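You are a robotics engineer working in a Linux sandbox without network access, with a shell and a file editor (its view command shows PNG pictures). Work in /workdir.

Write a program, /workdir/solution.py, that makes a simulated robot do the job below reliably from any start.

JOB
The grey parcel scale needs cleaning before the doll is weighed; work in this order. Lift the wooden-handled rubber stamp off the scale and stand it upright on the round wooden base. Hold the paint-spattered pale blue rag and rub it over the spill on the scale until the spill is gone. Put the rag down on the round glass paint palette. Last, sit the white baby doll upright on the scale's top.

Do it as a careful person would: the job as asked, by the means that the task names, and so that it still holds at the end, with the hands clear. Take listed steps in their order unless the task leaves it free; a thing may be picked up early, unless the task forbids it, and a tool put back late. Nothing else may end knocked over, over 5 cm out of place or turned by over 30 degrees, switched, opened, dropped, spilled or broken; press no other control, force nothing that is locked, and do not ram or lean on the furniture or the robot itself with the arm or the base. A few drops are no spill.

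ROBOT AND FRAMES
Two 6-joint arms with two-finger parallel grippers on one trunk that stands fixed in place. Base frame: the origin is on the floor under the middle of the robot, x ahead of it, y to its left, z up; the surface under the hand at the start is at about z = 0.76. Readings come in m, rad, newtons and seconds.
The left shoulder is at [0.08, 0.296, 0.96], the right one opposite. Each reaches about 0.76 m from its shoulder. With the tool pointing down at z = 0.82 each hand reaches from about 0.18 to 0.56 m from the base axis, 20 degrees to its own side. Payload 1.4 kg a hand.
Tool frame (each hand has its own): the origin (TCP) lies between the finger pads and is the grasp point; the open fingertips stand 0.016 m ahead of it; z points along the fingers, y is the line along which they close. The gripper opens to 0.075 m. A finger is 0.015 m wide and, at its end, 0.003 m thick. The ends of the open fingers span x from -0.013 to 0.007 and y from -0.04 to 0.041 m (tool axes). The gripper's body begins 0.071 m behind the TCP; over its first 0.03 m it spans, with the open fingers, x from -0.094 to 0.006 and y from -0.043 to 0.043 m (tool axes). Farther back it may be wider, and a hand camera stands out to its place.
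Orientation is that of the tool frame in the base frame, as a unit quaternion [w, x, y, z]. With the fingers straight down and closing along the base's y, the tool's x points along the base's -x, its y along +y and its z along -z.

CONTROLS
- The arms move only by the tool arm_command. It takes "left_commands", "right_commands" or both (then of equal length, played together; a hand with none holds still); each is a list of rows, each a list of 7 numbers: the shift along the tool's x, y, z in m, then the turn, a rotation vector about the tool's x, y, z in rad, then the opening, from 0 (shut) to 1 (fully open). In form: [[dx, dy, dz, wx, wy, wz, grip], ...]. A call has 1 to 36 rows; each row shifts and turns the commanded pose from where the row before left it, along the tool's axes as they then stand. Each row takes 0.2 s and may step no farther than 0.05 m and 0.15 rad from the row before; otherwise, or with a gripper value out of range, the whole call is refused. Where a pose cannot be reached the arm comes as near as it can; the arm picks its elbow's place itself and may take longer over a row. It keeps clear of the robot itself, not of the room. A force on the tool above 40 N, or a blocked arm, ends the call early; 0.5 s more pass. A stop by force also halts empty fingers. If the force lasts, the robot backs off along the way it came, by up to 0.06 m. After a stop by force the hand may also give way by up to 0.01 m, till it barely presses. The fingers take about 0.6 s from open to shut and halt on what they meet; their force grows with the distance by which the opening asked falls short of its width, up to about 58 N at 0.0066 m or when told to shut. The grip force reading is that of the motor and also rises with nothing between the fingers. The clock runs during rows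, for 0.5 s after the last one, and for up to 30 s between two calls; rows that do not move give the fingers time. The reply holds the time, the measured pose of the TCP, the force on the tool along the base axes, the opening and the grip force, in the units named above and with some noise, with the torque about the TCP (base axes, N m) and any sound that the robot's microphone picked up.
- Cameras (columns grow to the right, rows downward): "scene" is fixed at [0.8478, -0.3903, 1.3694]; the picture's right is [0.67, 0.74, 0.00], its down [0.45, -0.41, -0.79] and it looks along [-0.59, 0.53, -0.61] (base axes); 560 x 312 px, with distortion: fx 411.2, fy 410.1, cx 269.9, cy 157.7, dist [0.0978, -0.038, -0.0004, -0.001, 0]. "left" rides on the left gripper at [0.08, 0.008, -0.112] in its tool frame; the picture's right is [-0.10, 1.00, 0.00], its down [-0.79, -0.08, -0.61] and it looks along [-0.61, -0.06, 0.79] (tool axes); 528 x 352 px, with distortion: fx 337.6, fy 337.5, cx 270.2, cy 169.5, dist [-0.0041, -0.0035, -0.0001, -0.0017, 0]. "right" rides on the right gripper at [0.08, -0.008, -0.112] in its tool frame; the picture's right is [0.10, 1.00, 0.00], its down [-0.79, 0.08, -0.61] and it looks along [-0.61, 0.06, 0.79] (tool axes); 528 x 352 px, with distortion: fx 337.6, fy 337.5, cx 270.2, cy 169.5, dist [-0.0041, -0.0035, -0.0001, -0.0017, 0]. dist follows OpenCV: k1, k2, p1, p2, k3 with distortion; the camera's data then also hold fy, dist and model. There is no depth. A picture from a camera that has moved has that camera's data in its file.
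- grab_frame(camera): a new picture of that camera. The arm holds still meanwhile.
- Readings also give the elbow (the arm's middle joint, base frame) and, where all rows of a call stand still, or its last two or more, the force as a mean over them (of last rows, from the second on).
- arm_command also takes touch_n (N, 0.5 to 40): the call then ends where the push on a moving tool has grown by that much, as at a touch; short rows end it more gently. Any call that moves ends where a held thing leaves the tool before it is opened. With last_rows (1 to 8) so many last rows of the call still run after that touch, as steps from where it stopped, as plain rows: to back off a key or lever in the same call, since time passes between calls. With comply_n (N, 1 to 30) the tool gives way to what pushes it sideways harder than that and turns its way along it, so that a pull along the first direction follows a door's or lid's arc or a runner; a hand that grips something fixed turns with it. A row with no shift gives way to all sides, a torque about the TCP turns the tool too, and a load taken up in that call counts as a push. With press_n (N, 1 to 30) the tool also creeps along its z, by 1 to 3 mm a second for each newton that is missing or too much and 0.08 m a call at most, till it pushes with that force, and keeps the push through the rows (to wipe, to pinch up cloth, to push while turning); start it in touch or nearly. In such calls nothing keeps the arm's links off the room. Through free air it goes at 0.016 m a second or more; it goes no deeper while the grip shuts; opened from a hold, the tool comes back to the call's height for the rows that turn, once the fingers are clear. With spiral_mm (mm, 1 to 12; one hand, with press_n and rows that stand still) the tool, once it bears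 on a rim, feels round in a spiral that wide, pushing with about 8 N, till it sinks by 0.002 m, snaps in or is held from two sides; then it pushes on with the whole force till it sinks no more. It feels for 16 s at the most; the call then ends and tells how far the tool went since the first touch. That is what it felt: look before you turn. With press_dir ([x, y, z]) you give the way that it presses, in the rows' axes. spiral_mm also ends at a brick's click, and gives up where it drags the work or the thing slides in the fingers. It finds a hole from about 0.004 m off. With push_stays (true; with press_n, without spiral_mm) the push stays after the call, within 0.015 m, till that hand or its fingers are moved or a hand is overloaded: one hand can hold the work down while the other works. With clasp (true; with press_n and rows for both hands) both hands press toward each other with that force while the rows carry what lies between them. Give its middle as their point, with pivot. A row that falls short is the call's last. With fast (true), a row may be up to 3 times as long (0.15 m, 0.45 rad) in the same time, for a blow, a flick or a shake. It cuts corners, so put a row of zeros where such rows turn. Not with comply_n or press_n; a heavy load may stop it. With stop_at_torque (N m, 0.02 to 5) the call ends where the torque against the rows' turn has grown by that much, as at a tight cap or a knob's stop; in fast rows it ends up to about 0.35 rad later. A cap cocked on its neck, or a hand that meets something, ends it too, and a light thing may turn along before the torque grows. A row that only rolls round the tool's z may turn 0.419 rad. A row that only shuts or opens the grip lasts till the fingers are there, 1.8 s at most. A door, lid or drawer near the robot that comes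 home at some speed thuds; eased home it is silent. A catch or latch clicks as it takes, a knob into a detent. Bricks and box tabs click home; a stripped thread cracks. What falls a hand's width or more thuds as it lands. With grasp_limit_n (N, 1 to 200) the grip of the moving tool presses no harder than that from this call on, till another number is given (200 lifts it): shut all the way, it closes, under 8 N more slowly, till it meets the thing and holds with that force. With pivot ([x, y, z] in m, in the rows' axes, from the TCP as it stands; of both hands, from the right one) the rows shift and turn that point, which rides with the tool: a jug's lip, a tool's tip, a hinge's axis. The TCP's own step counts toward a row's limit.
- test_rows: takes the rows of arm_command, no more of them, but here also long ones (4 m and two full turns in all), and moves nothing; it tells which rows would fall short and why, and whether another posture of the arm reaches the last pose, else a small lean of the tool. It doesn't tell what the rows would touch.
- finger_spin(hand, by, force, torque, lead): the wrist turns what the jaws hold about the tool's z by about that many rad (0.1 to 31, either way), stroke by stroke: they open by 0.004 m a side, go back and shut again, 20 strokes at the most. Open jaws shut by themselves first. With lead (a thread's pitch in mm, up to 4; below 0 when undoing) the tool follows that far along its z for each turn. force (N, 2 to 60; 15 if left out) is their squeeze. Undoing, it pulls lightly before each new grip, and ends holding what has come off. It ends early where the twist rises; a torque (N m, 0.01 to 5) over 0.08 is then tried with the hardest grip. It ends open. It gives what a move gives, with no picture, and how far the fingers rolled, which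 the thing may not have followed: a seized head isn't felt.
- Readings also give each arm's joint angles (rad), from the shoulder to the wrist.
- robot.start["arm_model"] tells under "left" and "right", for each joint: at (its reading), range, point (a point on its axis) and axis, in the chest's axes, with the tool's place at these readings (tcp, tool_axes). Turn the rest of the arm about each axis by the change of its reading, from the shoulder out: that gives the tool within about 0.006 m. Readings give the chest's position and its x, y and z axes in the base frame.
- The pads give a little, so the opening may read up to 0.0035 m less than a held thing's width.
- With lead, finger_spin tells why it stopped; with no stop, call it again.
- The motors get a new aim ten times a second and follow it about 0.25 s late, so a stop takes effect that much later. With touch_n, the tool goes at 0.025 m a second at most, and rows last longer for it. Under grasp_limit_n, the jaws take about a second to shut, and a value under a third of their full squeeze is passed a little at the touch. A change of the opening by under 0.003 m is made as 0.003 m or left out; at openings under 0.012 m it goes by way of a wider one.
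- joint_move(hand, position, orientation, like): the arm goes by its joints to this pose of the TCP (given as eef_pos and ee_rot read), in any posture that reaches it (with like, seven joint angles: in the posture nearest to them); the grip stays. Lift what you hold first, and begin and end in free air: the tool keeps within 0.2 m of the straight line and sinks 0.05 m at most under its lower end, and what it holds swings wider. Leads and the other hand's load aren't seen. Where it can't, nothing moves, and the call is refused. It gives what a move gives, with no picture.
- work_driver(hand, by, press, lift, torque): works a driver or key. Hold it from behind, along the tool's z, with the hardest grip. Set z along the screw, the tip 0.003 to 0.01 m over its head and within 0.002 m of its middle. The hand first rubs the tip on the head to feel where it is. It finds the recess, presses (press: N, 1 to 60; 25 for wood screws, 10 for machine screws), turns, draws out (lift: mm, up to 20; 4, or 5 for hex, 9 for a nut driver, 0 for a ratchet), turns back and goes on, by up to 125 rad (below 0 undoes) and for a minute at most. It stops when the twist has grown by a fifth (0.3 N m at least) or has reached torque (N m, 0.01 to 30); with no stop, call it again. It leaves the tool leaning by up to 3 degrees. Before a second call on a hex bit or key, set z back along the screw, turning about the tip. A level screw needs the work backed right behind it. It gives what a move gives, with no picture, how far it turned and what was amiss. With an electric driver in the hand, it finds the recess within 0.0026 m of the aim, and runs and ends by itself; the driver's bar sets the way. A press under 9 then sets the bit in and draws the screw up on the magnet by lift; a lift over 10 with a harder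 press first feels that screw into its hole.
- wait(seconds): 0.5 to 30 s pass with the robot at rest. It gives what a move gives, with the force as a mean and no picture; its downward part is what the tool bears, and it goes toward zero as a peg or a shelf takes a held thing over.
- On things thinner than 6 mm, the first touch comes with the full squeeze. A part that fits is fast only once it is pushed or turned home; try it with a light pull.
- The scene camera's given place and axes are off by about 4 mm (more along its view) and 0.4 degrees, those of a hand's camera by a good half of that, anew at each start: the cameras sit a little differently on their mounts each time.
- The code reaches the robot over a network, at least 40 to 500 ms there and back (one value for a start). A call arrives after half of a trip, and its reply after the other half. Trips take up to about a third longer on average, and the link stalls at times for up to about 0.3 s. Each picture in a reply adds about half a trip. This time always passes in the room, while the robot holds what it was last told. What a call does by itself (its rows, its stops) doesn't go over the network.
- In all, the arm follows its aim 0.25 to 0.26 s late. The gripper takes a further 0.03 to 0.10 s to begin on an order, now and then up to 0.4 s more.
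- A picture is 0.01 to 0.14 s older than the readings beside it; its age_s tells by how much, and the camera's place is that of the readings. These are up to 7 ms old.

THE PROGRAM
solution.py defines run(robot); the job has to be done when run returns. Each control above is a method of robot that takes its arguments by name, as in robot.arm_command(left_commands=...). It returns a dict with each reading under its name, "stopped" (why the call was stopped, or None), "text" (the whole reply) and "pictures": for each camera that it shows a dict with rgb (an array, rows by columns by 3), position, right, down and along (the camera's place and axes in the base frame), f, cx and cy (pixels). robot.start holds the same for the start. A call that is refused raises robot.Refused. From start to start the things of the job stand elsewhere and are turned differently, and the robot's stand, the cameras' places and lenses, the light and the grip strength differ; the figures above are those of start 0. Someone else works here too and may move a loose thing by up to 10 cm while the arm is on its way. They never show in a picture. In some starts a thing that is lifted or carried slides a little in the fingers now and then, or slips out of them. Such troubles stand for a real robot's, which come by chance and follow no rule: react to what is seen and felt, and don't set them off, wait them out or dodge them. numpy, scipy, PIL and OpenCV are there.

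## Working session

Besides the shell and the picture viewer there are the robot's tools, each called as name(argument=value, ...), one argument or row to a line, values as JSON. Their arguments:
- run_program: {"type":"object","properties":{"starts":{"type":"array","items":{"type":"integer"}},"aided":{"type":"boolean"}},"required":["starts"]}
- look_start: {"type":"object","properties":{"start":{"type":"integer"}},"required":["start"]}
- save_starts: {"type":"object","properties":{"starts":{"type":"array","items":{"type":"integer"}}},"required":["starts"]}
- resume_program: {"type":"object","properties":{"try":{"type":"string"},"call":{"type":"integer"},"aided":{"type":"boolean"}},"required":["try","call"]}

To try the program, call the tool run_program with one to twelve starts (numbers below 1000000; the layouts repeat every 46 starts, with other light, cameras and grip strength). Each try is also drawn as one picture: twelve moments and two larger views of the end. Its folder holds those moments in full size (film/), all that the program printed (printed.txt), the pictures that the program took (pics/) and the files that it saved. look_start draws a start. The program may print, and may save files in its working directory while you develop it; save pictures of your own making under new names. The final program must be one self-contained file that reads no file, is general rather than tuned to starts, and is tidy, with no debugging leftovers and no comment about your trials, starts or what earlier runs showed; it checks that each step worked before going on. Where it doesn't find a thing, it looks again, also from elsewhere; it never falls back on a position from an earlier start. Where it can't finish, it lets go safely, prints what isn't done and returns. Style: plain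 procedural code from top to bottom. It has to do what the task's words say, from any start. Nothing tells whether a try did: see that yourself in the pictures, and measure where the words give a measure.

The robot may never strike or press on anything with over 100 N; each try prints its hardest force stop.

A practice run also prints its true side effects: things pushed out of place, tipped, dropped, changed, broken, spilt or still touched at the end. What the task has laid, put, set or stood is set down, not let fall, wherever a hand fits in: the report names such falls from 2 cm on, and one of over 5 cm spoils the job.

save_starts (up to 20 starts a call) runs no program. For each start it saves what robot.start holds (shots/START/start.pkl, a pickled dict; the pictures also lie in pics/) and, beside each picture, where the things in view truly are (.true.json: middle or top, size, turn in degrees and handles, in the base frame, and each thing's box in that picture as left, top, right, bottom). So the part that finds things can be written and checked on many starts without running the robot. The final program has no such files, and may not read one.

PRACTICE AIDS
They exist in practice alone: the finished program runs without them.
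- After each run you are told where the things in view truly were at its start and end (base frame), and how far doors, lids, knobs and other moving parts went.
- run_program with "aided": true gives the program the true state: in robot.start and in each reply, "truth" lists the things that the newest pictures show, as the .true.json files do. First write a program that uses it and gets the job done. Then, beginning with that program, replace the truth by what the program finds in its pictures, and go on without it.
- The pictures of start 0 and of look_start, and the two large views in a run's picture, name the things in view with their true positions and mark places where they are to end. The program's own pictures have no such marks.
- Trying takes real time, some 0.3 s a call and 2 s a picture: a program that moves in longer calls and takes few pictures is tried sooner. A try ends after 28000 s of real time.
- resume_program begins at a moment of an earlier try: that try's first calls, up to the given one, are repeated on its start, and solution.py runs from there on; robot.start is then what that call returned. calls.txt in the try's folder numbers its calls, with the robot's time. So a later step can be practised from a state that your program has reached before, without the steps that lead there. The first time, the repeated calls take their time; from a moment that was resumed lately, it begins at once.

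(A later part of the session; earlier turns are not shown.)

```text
truly, at the end (base frame, m): rubber stamp middle [0.525, -0.058, 0.811], turned 68.0 degrees; display base top [0.525, -0.06, 0.771], turned 172.0 degrees; paint rag middle [0.476, 0.339, 0.789], its own corners [[0.509, 0.379, 0.773], [0.476, 0.309, 0.776], [0.448, 0.33, 0.774], [0.497, 0.397, 0.771]], 19% lying open; glass lid palette middle [0.493, 0.329, 0.768], turned 162.0 degrees; baby doll middle [0.304, 0.128, 0.813], turned -111.0 degrees; silicone finger cap middle [0.448, 0.507, 0.767], turned 161.0 degrees; doll head middle [0.306, 0.127, 0.878], turned to -0.1 degrees (shut 0.0, open 90.0); doll left arm middle [0.334, 0.153, 0.823], turned to -0.0 degrees (shut 0.0, open 60.0); silicone finger cap middle [0.5, 0.523, 0.767], turned -137.0 degrees; doll left leg middle [0.342, 0.14, 0.789], turned to 0.0 degrees (shut 0.0, open 80.0); parcel scale middle [0.28, 0.12, 0.769], turned -90.0 degrees; doll right arm middle [0.308, 0.089, 0.823], turned to -0.0 degrees (shut 0.0, open 60.0); silicone finger cap middle [0.53, 0.601, 0.767], turned -161.0 degrees; doll right leg middle [0.324, 0.093, 0.789], turned to 0.0 degrees (shut 0.0, open 80.0); glue gun trigger middle [0.563, 0.649, 0.777], turned to -0.0 degrees (shut 0.0, open 17.0)
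truly, parts that move: doll head turns from 0 (shut) to 90 (open) degrees: 0 at the start, -0.1 to 0 on the way, -0.1 at the end; parcel scale tare button slides from 0 (shut) to 2 (open) mm: -0 at the start, -0 to -0 on the way, -0 at the end; doll left arm turns from 0 (shut) to 60 (open) degrees: -0 at the start, -0 to -0 on the way, -0 at the end; doll right arm turns from 0 (shut) to 60 (open) degrees: -0 at the start, -0 to -0 on the way, -0 at the end; doll left leg turns from 0 (shut) to 80 (open) degrees: -0 at the start, -0 to -0 on the way, 0 at the end; doll right leg turns from 0 (shut) to 80 (open) degrees: -0 at the start, -0 to -0 on the way, 0 at the end; glue gun switch slides from 0 (shut) to 8 (open) mm: 8 at the start, 8 to 8 on the way, 8 at the end; glue gun trigger turns from 0 (shut) to 17 (open) degrees: -0 at the start, -0 to -0 on the way, -0 at the end
Done: find the things
Done: stand the stamp on the wooden base
Done: wipe the spill off the scale
Done: put the rag on the palette
Done: sit the doll on the scale

start 9226: the program ran to its end; ended at 267 s after 240 calls; force stops 0; side effects: none; picture: runs/073_start9226/film.png
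truly, at the start (base frame, m): rubber stamp middle [0.34, 0.063, 0.817], turned 133.0 degrees; display base top [0.549, -0.19, 0.771], turned -13.0 degrees; paint rag middle [0.253, 0.308, 0.761], its own corners [[0.143, 0.401, 0.761], [0.158, 0.204, 0.761], [0.356, 0.218, 0.761], [0.341, 0.415, 0.761]], 100% lying open; glass lid palette middle [0.468, 0.335, 0.768], turned -86.0 degrees; baby doll middle [0.272, -0.107, 0.795], turned 147.0 degrees; parcel scale pan top [0.298, 0.07, 0.778], turned -90.0 degrees; doll head middle [0.271, -0.109, 0.86], turned to 0.0 degrees (shut 0.0, open 90.0); doll left arm middle [0.291, -0.141, 0.805], turned to -0.0 degrees (shut 0.0, open 60.0); doll left leg middle [0.276, -0.147, 0.771], turned to -0.0 degrees (shut 0.0, open 80.0); parcel scale middle [0.28, 0.07, 0.769], turned -90.0 degrees; display base middle [0.549, -0.19, 0.766], turned -13.0 degrees; moss bag middle [0.529, 0.04, 0.77]; silicone finger cap middle [0.448, 0.457, 0.767], turned 161.0 degrees; glue trimming middle [0.602, 0.138, 0.761], its own corners [[0.588, 0.15, 0.761], [0.603, 0.132, 0.761], [0.614, 0.13, 0.761], [0.616, 0.137, 0.761]], 100% lying open; silicone finger cap middle [0.5, 0.473, 0.767], turned -137.0 degrees; yarn comb middle [0.67, -0.09, 0.762], turned -82.0 degrees
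truly, at the end (base frame, m): rubber stamp middle [0.545, -0.193, 0.811], turned 92.0 degrees; display base top [0.549, -0.19, 0.771], turned -13.0 degrees; paint rag middle [0.472, 0.352, 0.786], its own corners [[0.425, 0.358, 0.774], [0.43, 0.317, 0.774], [0.522, 0.322, 0.779], [0.539, 0.368, 0.77]], 22% lying open; glass lid palette middle [0.468, 0.335, 0.768], turned -86.0 degrees; baby doll middle [0.296, 0.068, 0.813], turned 163.0 degrees; silicone finger cap middle [0.448, 0.457, 0.767], turned 161.0 degrees; silicone finger cap middle [0.5, 0.473, 0.767], turned -137.0 degrees; silicone finger cap middle [0.53, 0.551, 0.767], turned -161.0 degrees; doll head middle [0.296, 0.066, 0.878], turned to 0.0 degrees (shut 0.0, open 90.0); glue gun trigger middle [0.563, 0.599, 0.777], turned to -0.0 degrees (shut 0.0, open 17.0); doll right arm middle [0.258, 0.061, 0.823], turned to -0.0 degrees (shut 0.0, open 60.0); parcel scale middle [0.28, 0.07, 0.769], turned -90.0 degrees; glue gun switch middle [0.573, 0.644, 0.795], slid to 0.008 (shut 0.0, open 0.008); hot glue gun middle [0.579, 0.592, 0.777], turned -30.0 degrees; loaded glue stick middle [0.533, 0.686, 0.777], slid to 0.0 (shut 0.0, open 0.11); doll left arm middle [0.324, 0.04, 0.823], turned to -0.0 degrees (shut 0.0, open 60.0)
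truly, parts that move: doll head turns from 0 (shut) to 90 (open) degrees: 0 at the start, 0 to 0 on the way, 0 at the end; doll left arm turns from 0 (shut) to 60 (open) degrees: -0 at the start, -0 to -0 on the way, -0 at the end; doll left leg turns from 0 (shut) to 80 (open) degrees: -0 at the start, -0 to -0 on the way, 0 at the end; glue gun trigger turns from 0 (shut) to 17 (open) degrees: -0 at the start, -0 to -0 on the way, -0 at the end; loaded glue stick slides from 0 (shut) to 110 (open) mm: 0 at the start, 0 to 0 on the way, 0 at the end; doll right leg turns from 0 (shut) to 80 (open) degrees: -0 at the start, -0 to -0 on the way, 0 at the end; parcel scale tare button slides from 0 (shut) to 2 (open) mm: -0 at the start, -0 to -0 on the way, -0 at the end; doll right arm turns from 0 (shut) to 60 (open) degrees: -0 at the start, -0 to -0 on the way, -0 at the end
Done: find the things
Done: stand the stamp on the wooden base
Done: wipe the spill off the scale
Done: put the rag on the palette
Done: sit the doll on the scale

start 9229: the program ran to its end; ended at 290 s after 200 calls; force stops 0; side effects: none; picture: runs/073_start9229/film.png
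truly, at the start (base frame, m): rubber stamp middle [0.35, 0.156, 0.817], turned 78.0 degrees; display base top [0.489, -0.112, 0.771], turned 79.0 degrees; paint rag middle [0.253, 0.408, 0.761], its own corners [[0.143, 0.501, 0.761], [0.158, 0.304, 0.761], [0.356, 0.318, 0.761], [0.341, 0.515, 0.761]], 100% lying open; glass lid palette middle [0.451, 0.383, 0.768], turned -85.0 degrees; baby doll middle [0.317, 0.0, 0.795], turned 82.0 degrees; parcel scale pan top [0.298, 0.17, 0.778], turned -90.0 degrees; doll head middle [0.315, 0.0, 0.86], turned to 0.0 degrees (shut 0.0, open 90.0); doll right arm middle [0.304, 0.037, 0.805], turned to -0.0 degrees (shut 0.0, open 60.0); doll left arm middle [0.294, -0.032, 0.805], turned to -0.0 degrees (shut 0.0, open 60.0); doll right leg middle [0.29, 0.03, 0.771], turned to 0.0 degrees (shut 0.0, open 80.0); doll left leg middle [0.283, -0.021, 0.771], turned to -0.0 degrees (shut 0.0, open 80.0); parcel scale tare button middle [0.194, 0.115, 0.779], slid to -0.0 (shut 0.0, open 0.002); parcel scale middle [0.28, 0.17, 0.769], turned -90.0 degrees; silicone finger cap middle [0.448, 0.557, 0.767], turned 161.0 degrees; display base middle [0.489, -0.112, 0.766], turned 79.0 degrees; silicone finger cap middle [0.5, 0.573, 0.767], turned -137.0 degrees
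truly, at the end (base frame, m): rubber stamp middle [0.485, -0.114, 0.811], turned 62.0 degrees; display base top [0.489, -0.112, 0.771], turned 80.0 degrees; paint rag middle [0.444, 0.395, 0.789], its own corners [[0.439, 0.393, 0.777], [0.405, 0.376, 0.775], [0.479, 0.408, 0.775], [0.492, 0.395, 0.775]], 20% lying open; glass lid palette middle [0.451, 0.383, 0.768], turned -85.0 degrees; baby doll middle [0.304, 0.182, 0.813], turned 100.0 degrees; parcel scale pan top [0.298, 0.17, 0.778], turned -90.0 degrees; doll right arm middle [0.28, 0.213, 0.823], turned to -0.0 degrees (shut 0.0, open 60.0); doll head middle [0.302, 0.182, 0.878], turned to -4.6 degrees (shut 0.0, open 90.0); silicone finger cap middle [0.448, 0.557, 0.767], turned 161.0 degrees; doll right leg middle [0.269, 0.202, 0.789], turned to -0.0 degrees (shut 0.0, open 80.0); doll left arm middle [0.292, 0.145, 0.823], turned to -0.0 degrees (shut 0.0, open 60.0); parcel scale middle [0.28, 0.17, 0.769], turned -90.0 degrees; silicone finger cap middle [0.5, 0.573, 0.767], turned -137.0 degrees; doll left leg middle [0.278, 0.151, 0.789], turned to 0.0 degrees (shut 0.0, open 80.0); parcel scale tare button middle [0.194, 0.115, 0.779], slid to -0.0 (shut 0.0, open 0.002); silicone finger cap middle [0.53, 0.651, 0.767], turned -161.0 degrees
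truly, parts that move: doll head turns from 0 (shut) to 90 (open) degrees: 0 at the start, -4.6 to 0 on the way, -4.6 at the end; doll right arm turns from 0 (shut) to 60 (open) degrees: -0 at the start, -0 to -0 on the way, -0 at the end; doll left arm turns from 0 (shut) to 60 (open) degrees: -0 at the start, -0 to -0 on the way, -0 at the end; doll right leg turns from 0 (shut) to 80 (open) degrees: 0 at the start, 0 to 0 on the way, -0 at the end; doll left leg turns from 0 (shut) to 80 (open) degrees: -0 at the start, -0 to -0 on the way, 0 at the end; parcel scale tare button slides from 0 (shut) to 2 (open) mm: -0 at the start, -0 to -0 on the way, -0 at the end; glue gun trigger turns from 0 (shut) to 17 (open) degrees: -0 at the start, -0 to -0 on the way, -0 at the end
Done: find the things
Done: stand the stamp on the wooden base
Done: wipe the spill off the scale
Done: put the rag on the palette
Done: sit the doll on the scale

start 9234: the program ran to its end; ended at 261 s after 220 calls; force stops 0; side effects: none; picture: runs/073_start9234/film.png
truly, at the start (base frame, m): rubber stamp middle [0.331, 0.066, 0.817], turned 123.0 degrees; display base top [0.487, -0.08, 0.771], turned 42.0 degrees; paint rag middle [0.253, 0.308, 0.761], its own corners [[0.143, 0.401, 0.761], [0.158, 0.204, 0.761], [0.356, 0.218, 0.761], [0.341, 0.415, 0.761]], 100% lying open; glass lid palette middle [0.476, 0.316, 0.768], turned 156.0 degrees; baby doll middle [0.286, -0.093, 0.795], turned 67.0 degrees; parcel scale pan top [0.298, 0.07, 0.778], turned -90.0 degrees; doll head middle [0.284, -0.092, 0.86], turned to 0.0 degrees (shut 0.0, open 90.0); doll right arm middle [0.283, -0.054, 0.805], turned to -0.0 degrees (shut 0.0, open 60.0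); doll left arm middle [0.256, -0.118, 0.805], turned to -0.0 degrees (shut 0.0, open 60.0); doll right leg middle [0.267, -0.057, 0.771], turned to -0.0 degrees (shut 0.0, open 80.0); doll left leg middle [0.247, -0.104, 0.771], turned to -0.0 degrees (shut 0.0, open 80.0); parcel scale middle [0.28, 0.07, 0.769], turned -90.0 degrees; display base middle [0.487, -0.08, 0.766], turned 42.0 degrees; moss bag middle [0.529, 0.04, 0.77]; silicone finger cap middle [0.448, 0.458, 0.767], turned 161.0 degrees; silicone finger cap middle [0.5, 0.473, 0.767], turned -137.0 degrees
truly, at the end (base frame, m): rubber stamp middle [0.49, -0.088, 0.811], turned 97.0 degrees; display base top [0.487, -0.08, 0.771], turned 42.0 degrees; paint rag middle [0.47, 0.321, 0.785], its own corners [[0.463, 0.311, 0.777], [0.439, 0.268, 0.772], [0.552, 0.352, 0.768], [0.532, 0.367, 0.77]], 28% lying open; glass lid palette middle [0.476, 0.316, 0.768], turned 156.0 degrees; baby doll middle [0.301, 0.075, 0.813], turned 84.0 degrees; parcel scale pan top [0.298, 0.07, 0.778], turned -90.0 degrees; silicone finger cap middle [0.448, 0.458, 0.767], turned 161.0 degrees; silicone finger cap middle [0.5, 0.473, 0.767], turned -137.0 degrees; doll right arm middle [0.287, 0.111, 0.823], turned to -0.0 degrees (shut 0.0, open 60.0); silicone finger cap middle [0.53, 0.551, 0.767], turned -161.0 degrees; doll head middle [0.299, 0.075, 0.878], turned to 0.0 degrees (shut 0.0, open 90.0); doll right leg middle [0.273, 0.104, 0.789], turned to 0.0 degrees (shut 0.0, open 80.0); glue gun trigger middle [0.563, 0.6, 0.777], turned to -0.0 degrees (shut 0.0, open 17.0); loaded glue stick middle [0.533, 0.687, 0.777], slid to 0.0 (shut 0.0, open 0.11); hot glue gun middle [0.579, 0.592, 0.777],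 turned -30.0 degrees; parcel scale middle [0.28, 0.07, 0.769], turned -90.0 degrees
truly, parts that move: doll head turns from 0 (shut) to 90 (open) degrees: 0 at the start, 0 to 0 on the way, 0 at the end; doll right arm turns from 0 (shut) to 60 (open) degrees: -0 at the start, -0 to -0 on the way, -0 at the end; doll left arm turns from 0 (shut) to 60 (open) degrees: -0 at the start, -0 to -0 on the way, -0 at the end; doll right leg turns from 0 (shut) to 80 (open) degrees: -0 at the start, -0 to -0 on the way, 0 at the end; doll left leg turns from 0 (shut) to 80 (open) degrees: -0 at the start, -0 to -0 on the way, 0 at the end; glue gun trigger turns from 0 (shut) to 17 (open) degrees: -0 at the start, -0 to -0 on the way, -0 at the end; loaded glue stick slides from 0 (shut) to 110 (open) mm: 0 at the start, 0 to 0 on the way, 0 at the end; parcel scale tare button slides from 0 (shut) to 2 (open) mm: -0 at the start, -0 to -0 on the way, -0 at the end
Done: find the things
Done: stand the stamp on the wooden base
Done: wipe the spill off the scale
Done: put the rag on the palette
Done: sit the doll on the scale

start 9237: the program ran to its end; ended at 239 s after 247 calls; force stops 0; side effects: none; picture: runs/073_start9237/film.png
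truly, at the start (base frame, m): rubber stamp middle [0.345, 0.132, 0.817], turned -136.0 degrees; display base top [0.574, -0.095, 0.771], turned -73.0 degrees; paint rag middle [0.253, 0.358, 0.761], its own corners [[0.143, 0.451, 0.761], [0.158, 0.254, 0.761], [0.356, 0.268, 0.761], [0.341, 0.465, 0.761]], 100% lying open; glass lid palette middle [0.504, 0.3, 0.768], turned 170.0 degrees; baby doll middle [0.392, -0.143, 0.795], turned 113.0 degrees; parcel scale pan top [0.298, 0.12, 0.778], turned -90.0 degrees; doll head middle [0.39, -0.144, 0.86], turned to -0.0 degrees (shut 0.0, open 90.0); doll right arm middle [0.362, -0.118, 0.805], turned to -0.0 degrees (shut 0.0, open 60.0); silicone finger cap middle [0.448, 0.508, 0.767], turned 161.0 degrees; doll right leg middle [0.353, -0.131, 0.771], turned to -0.0 degrees (shut 0.0, open 80.0); doll left arm middle [0.388, -0.182, 0.805], turned to -0.0 degrees (shut 0.0, open 60.0); parcel scale middle [0.28, 0.12, 0.769], turned -90.0 degrees; doll left leg middle [0.373, -0.178, 0.771], turned to -0.0 degrees (shut 0.0, open 80.0); silicone finger cap middle [0.5, 0.523, 0.767], turned -137.0 degrees; silicone finger cap middle [0.53, 0.601, 0.767], turned -161.0 degrees; yarn hair strip middle [0.653, 0.437, 0.761], its own corners [[0.642, 0.492, 0.761], [0.62, 0.407, 0.761], [0.685, 0.41, 0.761], [0.69, 0.467, 0.761]], 100% lying open
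truly, at the end (base frame, m): rubber stamp middle [0.571, -0.094, 0.811], turned -137.0 degrees; display base top [0.574, -0.095, 0.771], turned -73.0 degrees; paint rag middle [0.503, 0.308, 0.787], its own corners [[0.502, 0.292, 0.777], [0.457, 0.265, 0.772], [0.567, 0.272, 0.771], [0.535, 0.315, 0.775]], 23% lying open; glass lid palette middle [0.504, 0.3, 0.768], turned 170.0 degrees; baby doll middle [0.294, 0.119, 0.813], turned 152.0 degrees; parcel scale pan top [0.298, 0.12, 0.778], turned -90.0 degrees; silicone finger cap middle [0.448, 0.508, 0.767], turned 161.0 degrees; silicone finger cap middle [0.5, 0.523, 0.767], turned -137.0 degrees; doll head middle [0.293, 0.117, 0.878], turned to 0.0 degrees (shut 0.0, open 90.0); doll right arm middle [0.255, 0.119, 0.823], turned to -0.0 degrees (shut 0.0, open 60.0); parcel scale middle [0.28, 0.12, 0.769], turned -90.0 degrees; doll left arm middle [0.316, 0.086, 0.823], turned to -0.0 degrees (shut 0.0, open 60.0); doll left leg middle [0.302, 0.08, 0.789], turned to 0.0 degrees (shut 0.0, open 80.0); parcel scale tare button middle [0.194, 0.065, 0.779], slid to -0.0 (shut 0.0, open 0.002)
truly, parts that move: doll head turns from 0 (shut) to 90 (open) degrees: -0 at the start, -0 to -0 on the way, 0 at the end; doll right arm turns from 0 (shut) to 60 (open) degrees: -0 at the start, -0 to -0 on the way, -0 at the end; doll right leg turns from 0 (shut) to 80 (open) degrees: -0 at the start, -0 to -0 on the way, 0 at the end; doll left arm turns from 0 (shut) to 60 (open) degrees: -0 at the start, -0 to -0 on the way, -0 at the end; doll left leg turns from 0 (shut) to 80 (open) degrees: -0 at the start, -0 to -0 on the way, 0 at the end; glue gun trigger turns from 0 (shut) to 17 (open) degrees: -0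 at the start, -0 to -0 on the way, -0 at the end; parcel scale tare button slides from 0 (shut) to 2 (open) mm: -0 at the start, -0 to -0 on the way, -0 at the end
Done: find the things
Done: stand the stamp on the wooden base
Done: wipe the spill off the scale
Done: put the rag on the palette
Done: sit the doll on the scale

start 9242: the program ran to its end; ended at 250 s after 188 calls; force stops 0; side effects: none; picture: runs/073_start9242/film.png
truly, at the start (base frame, m): rubber stamp middle [0.353, 0.183, 0.817], turned -52.0 degrees; display base top [0.401, -0.019, 0.771], turned 114.0 degrees; paint rag middle [0.253, 0.408, 0.761], its own corners [[0.143, 0.501, 0.761], [0.158, 0.304, 0.761], [0.356, 0.318, 0.761], [0.341, 0.515, 0.761]], 100% lying open; glass lid palette middle [0.48, 0.391, 0.768], turned -121.0 degrees; baby doll middle [0.29, -0.157, 0.795], turned 136.0 degrees; parcel scale pan top [0.298, 0.17, 0.778], turned -90.0 degrees; parcel scale tare button middle [0.194, 0.115, 0.779], slid to -0.0 (shut 0.0, open 0.002); doll head middle [0.289, -0.158, 0.86], turned to 0.0 degrees (shut 0.0, open 90.0); parcel scale middle [0.28, 0.17, 0.769], turned -90.0 degrees; doll right arm middle [0.252, -0.146, 0.805], turned to -0.0 degrees (shut 0.0, open 60.0); display base middle [0.401, -0.019, 0.766], turned 114.0 degrees; doll right leg middle [0.25, -0.161, 0.771], turned to 0.0 degrees (shut 0.0, open 80.0); doll left arm middle [0.302, -0.194, 0.805], turned to -0.0 degrees (shut 0.0, open 60.0); silicone finger cap middle [0.448, 0.557, 0.767], turned 161.0 degrees; doll left leg middle [0.286, -0.197, 0.771], turned to -0.0 degrees (shut 0.0, open 80.0); silicone finger cap middle [0.5, 0.573, 0.767], turned -137.0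 degrees
truly, at the end (base frame, m): rubber stamp middle [0.402, -0.016, 0.811], turned -87.0 degrees; display base top [0.401, -0.019, 0.771], turned 114.0 degrees; paint rag middle [0.478, 0.388, 0.787], its own corners [[0.527, 0.393, 0.774], [0.45, 0.438, 0.774], [0.446, 0.366, 0.774], [0.515, 0.442, 0.772]], 22% lying open; glass lid palette middle [0.48, 0.391, 0.768], turned -121.0 degrees; baby doll middle [0.3, 0.175, 0.813], turned 167.0 degrees; doll head middle [0.3, 0.174, 0.878], turned to -0.0 degrees (shut 0.0, open 90.0); doll right arm middle [0.262, 0.165, 0.823], turned to -0.0 degrees (shut 0.0, open 60.0); parcel scale middle [0.28, 0.17, 0.769], turned -90.0 degrees; doll left arm middle [0.33, 0.15, 0.823], turned to -0.0 degrees (shut 0.0, open 60.0); doll right leg middle [0.268, 0.151, 0.789], turned to 0.0 degrees (shut 0.0, open 80.0); silicone finger cap middle [0.448, 0.557, 0.767], turned 161.0 degrees; doll left leg middle [0.318, 0.14, 0.789], turned to 0.0 degrees (shut 0.0, open 80.0); parcel scale tare button middle [0.194, 0.115, 0.779], slid to -0.0 (shut 0.0, open 0.002); silicone finger cap middle [0.5, 0.573, 0.767], turned -137.0 degrees; silicone finger cap middle [0.53, 0.651, 0.767], turned -161.0 degrees
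truly, parts that move: parcel scale tare button slides from 0 (shut) to 2 (open) mm: -0 at the start, -0 to -0 on the way, -0 at the end; doll head turns from 0 (shut) to 90 (open) degrees: 0 at the start, 0 to 0 on the way, -0 at the end; doll right arm turns from 0 (shut) to 60 (open) degrees: -0 at the start, -0 to -0 on the way, -0 at the end; doll right leg turns from 0 (shut) to 80 (open) degrees: 0 at the start, 0 to 0 on the way, 0 at the end; doll left arm turns from 0 (shut) to 60 (open) degrees: -0 at the start, -0 to -0 on the way, -0 at the end; doll left leg turns from 0 (shut) to 80 (open) degrees: -0 at the start, -0 to -0 on the way, 0 at the end; glue gun trigger turns from 0 (shut) to 17 (open) degrees: -0 at the start, -0 to -0 on the way, -0 at the end
Done: find the things
Done: stand the stamp on the wooden base
Done: wipe the spill off the scale
Done: put the rag on the palette
Done: sit the doll on the scale
```

```bash
cd /workdir/dev; python v_clean.py 073; grep -c wait ../runs/073_*/calls.txt; for d in ../runs/073_*; do echo $d $(grep -c test_rows $d/calls.txt) $(grep -c arm_command $d/calls.txt) $(grep -c grab_frame $d/calls.txt); done; cmp ../solution.py ../runs/073_start9242/solution.py && echo same; grep -n "open(\|truth\|pickle\|import " ../solution.py; grep -n "print(" ../solution.py
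```

```text
../runs/073_start9201/calls.txt:0
../runs/073_start9204/calls.txt:0
../runs/073_start9207/calls.txt:0
../runs/073_start9213/calls.txt:0
../runs/073_start9216/calls.txt:0
../runs/073_start9220/calls.txt:0
../runs/073_start9223/calls.txt:0
../runs/073_start9226/calls.txt:0
../runs/073_start9229/calls.txt:0
../runs/073_start9234/calls.txt:0
../runs/073_start9237/calls.txt:0
../runs/073_start9242/calls.txt:0
../runs/073_start9201 22 134 48
../runs/073_start9204 24 127 40
../runs/073_start9207 20 136 40
../runs/073_start9213 20 134 40
../runs/073_start9216 23 139 39
../runs/073_start9220 20 128 36
../runs/073_start9223 20 132 39
../runs/073_start9226 25 141 74
../runs/073_start9229 23 137 40
../runs/073_start9234 25 147 48
../runs/073_start9237 18 137 92
../runs/073_start9242 25 125 38
same
7:import functools
8:import itertools
10:import cv2
11:import numpy as np
12:from scipy.optimize import least_squares
13:from scipy.spatial.transform import Rotation
1242:        print("The robot refused a call:", refusal)
1262:        print("Done:", steps.pop(0)[0])
1264:        print("Not done:", task)
```

View /workdir/dev/m2.png

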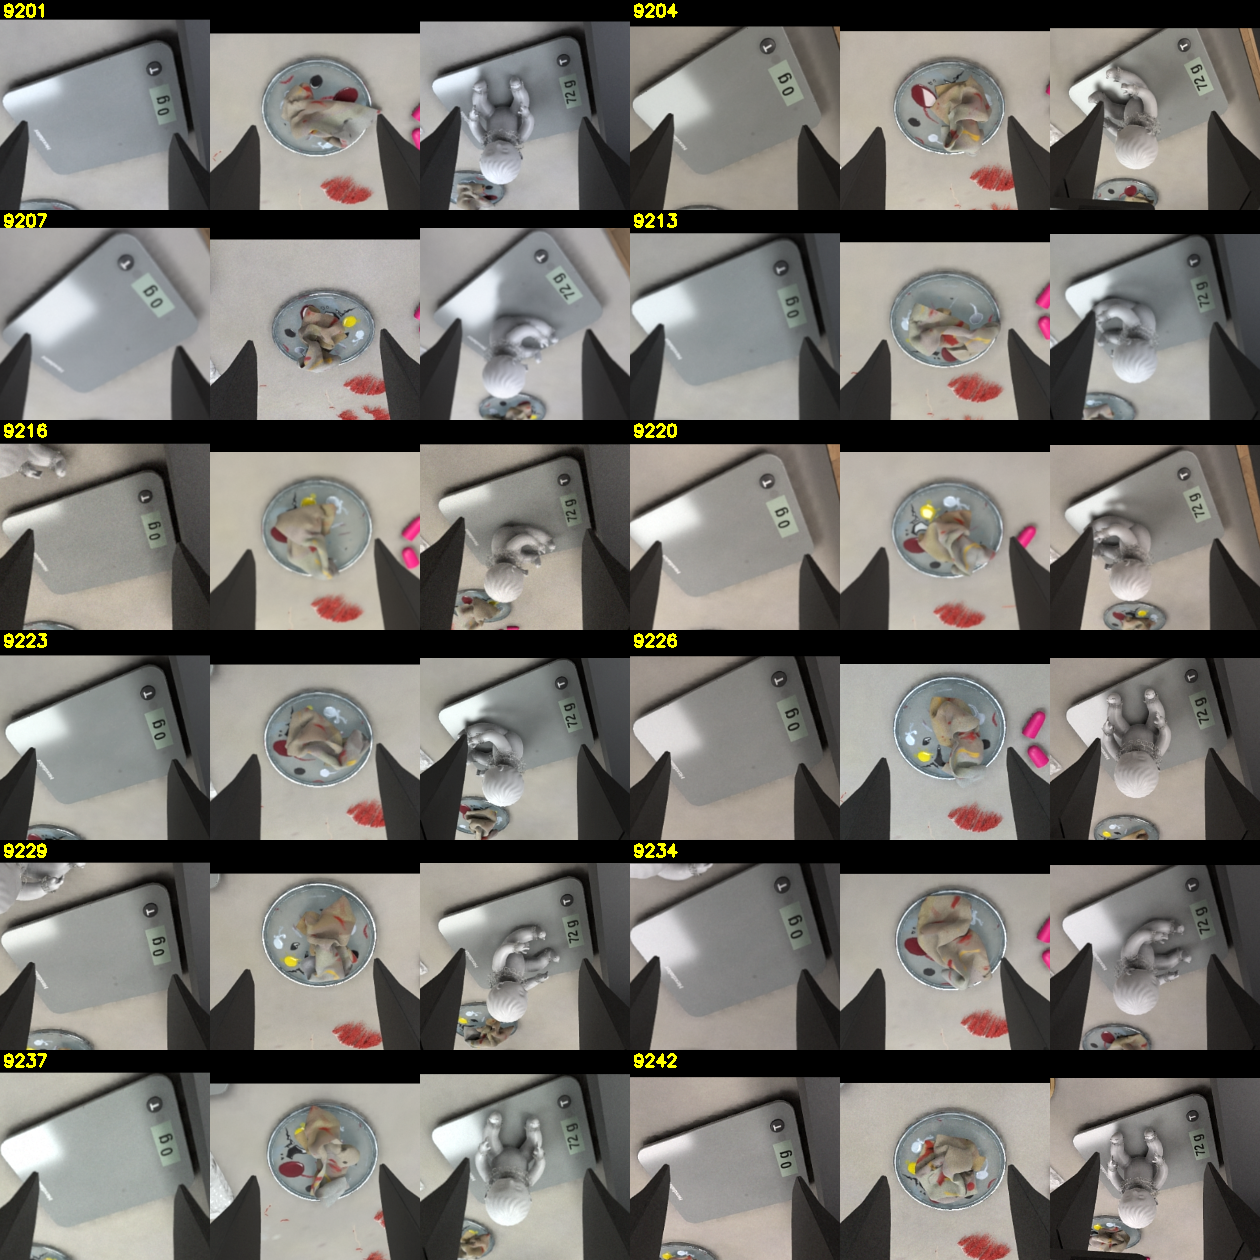

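View /workdir/runs/073_start9226/film.png

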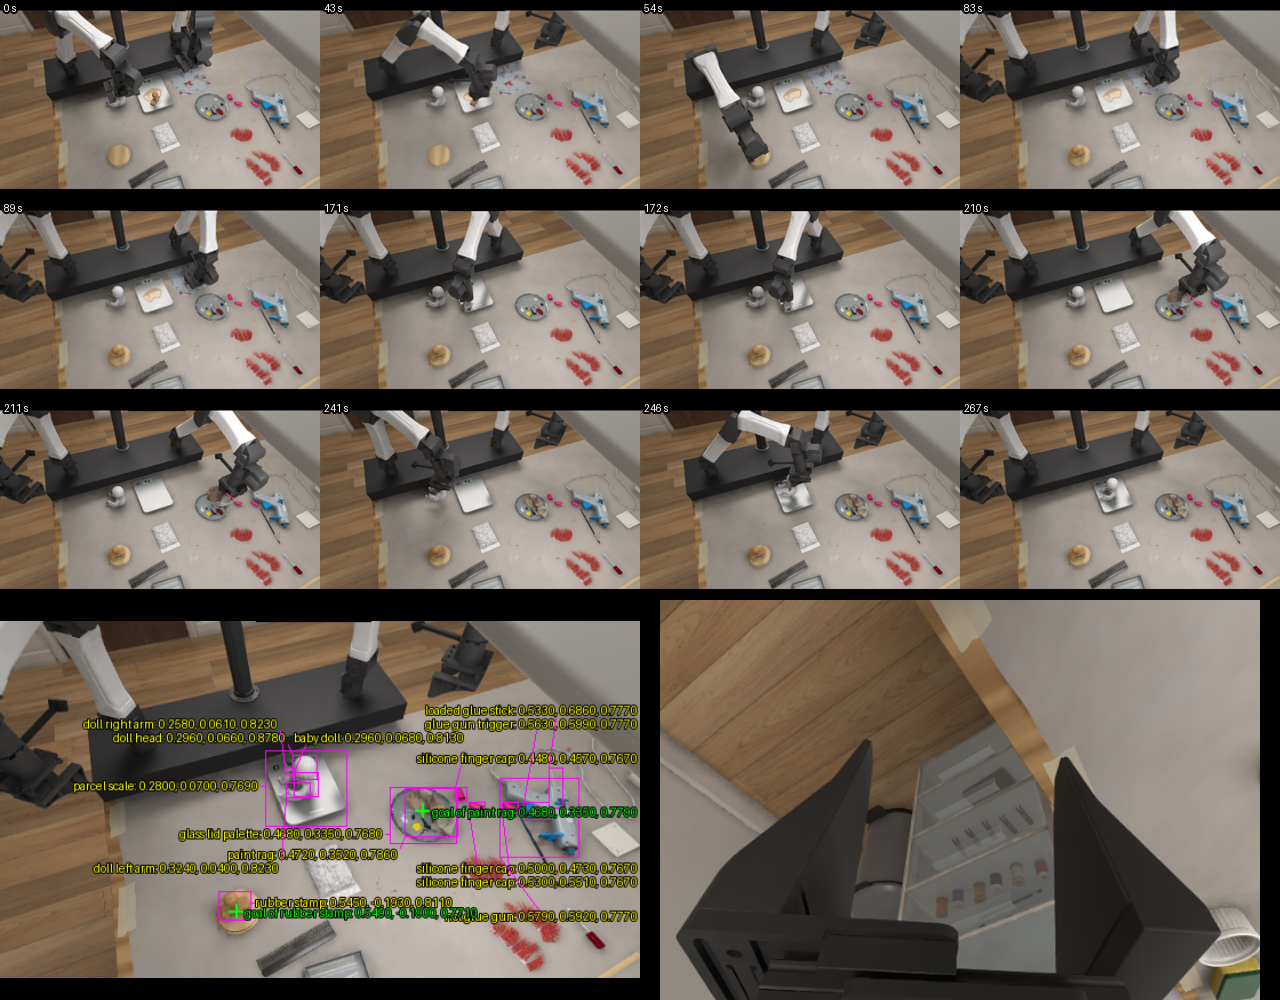

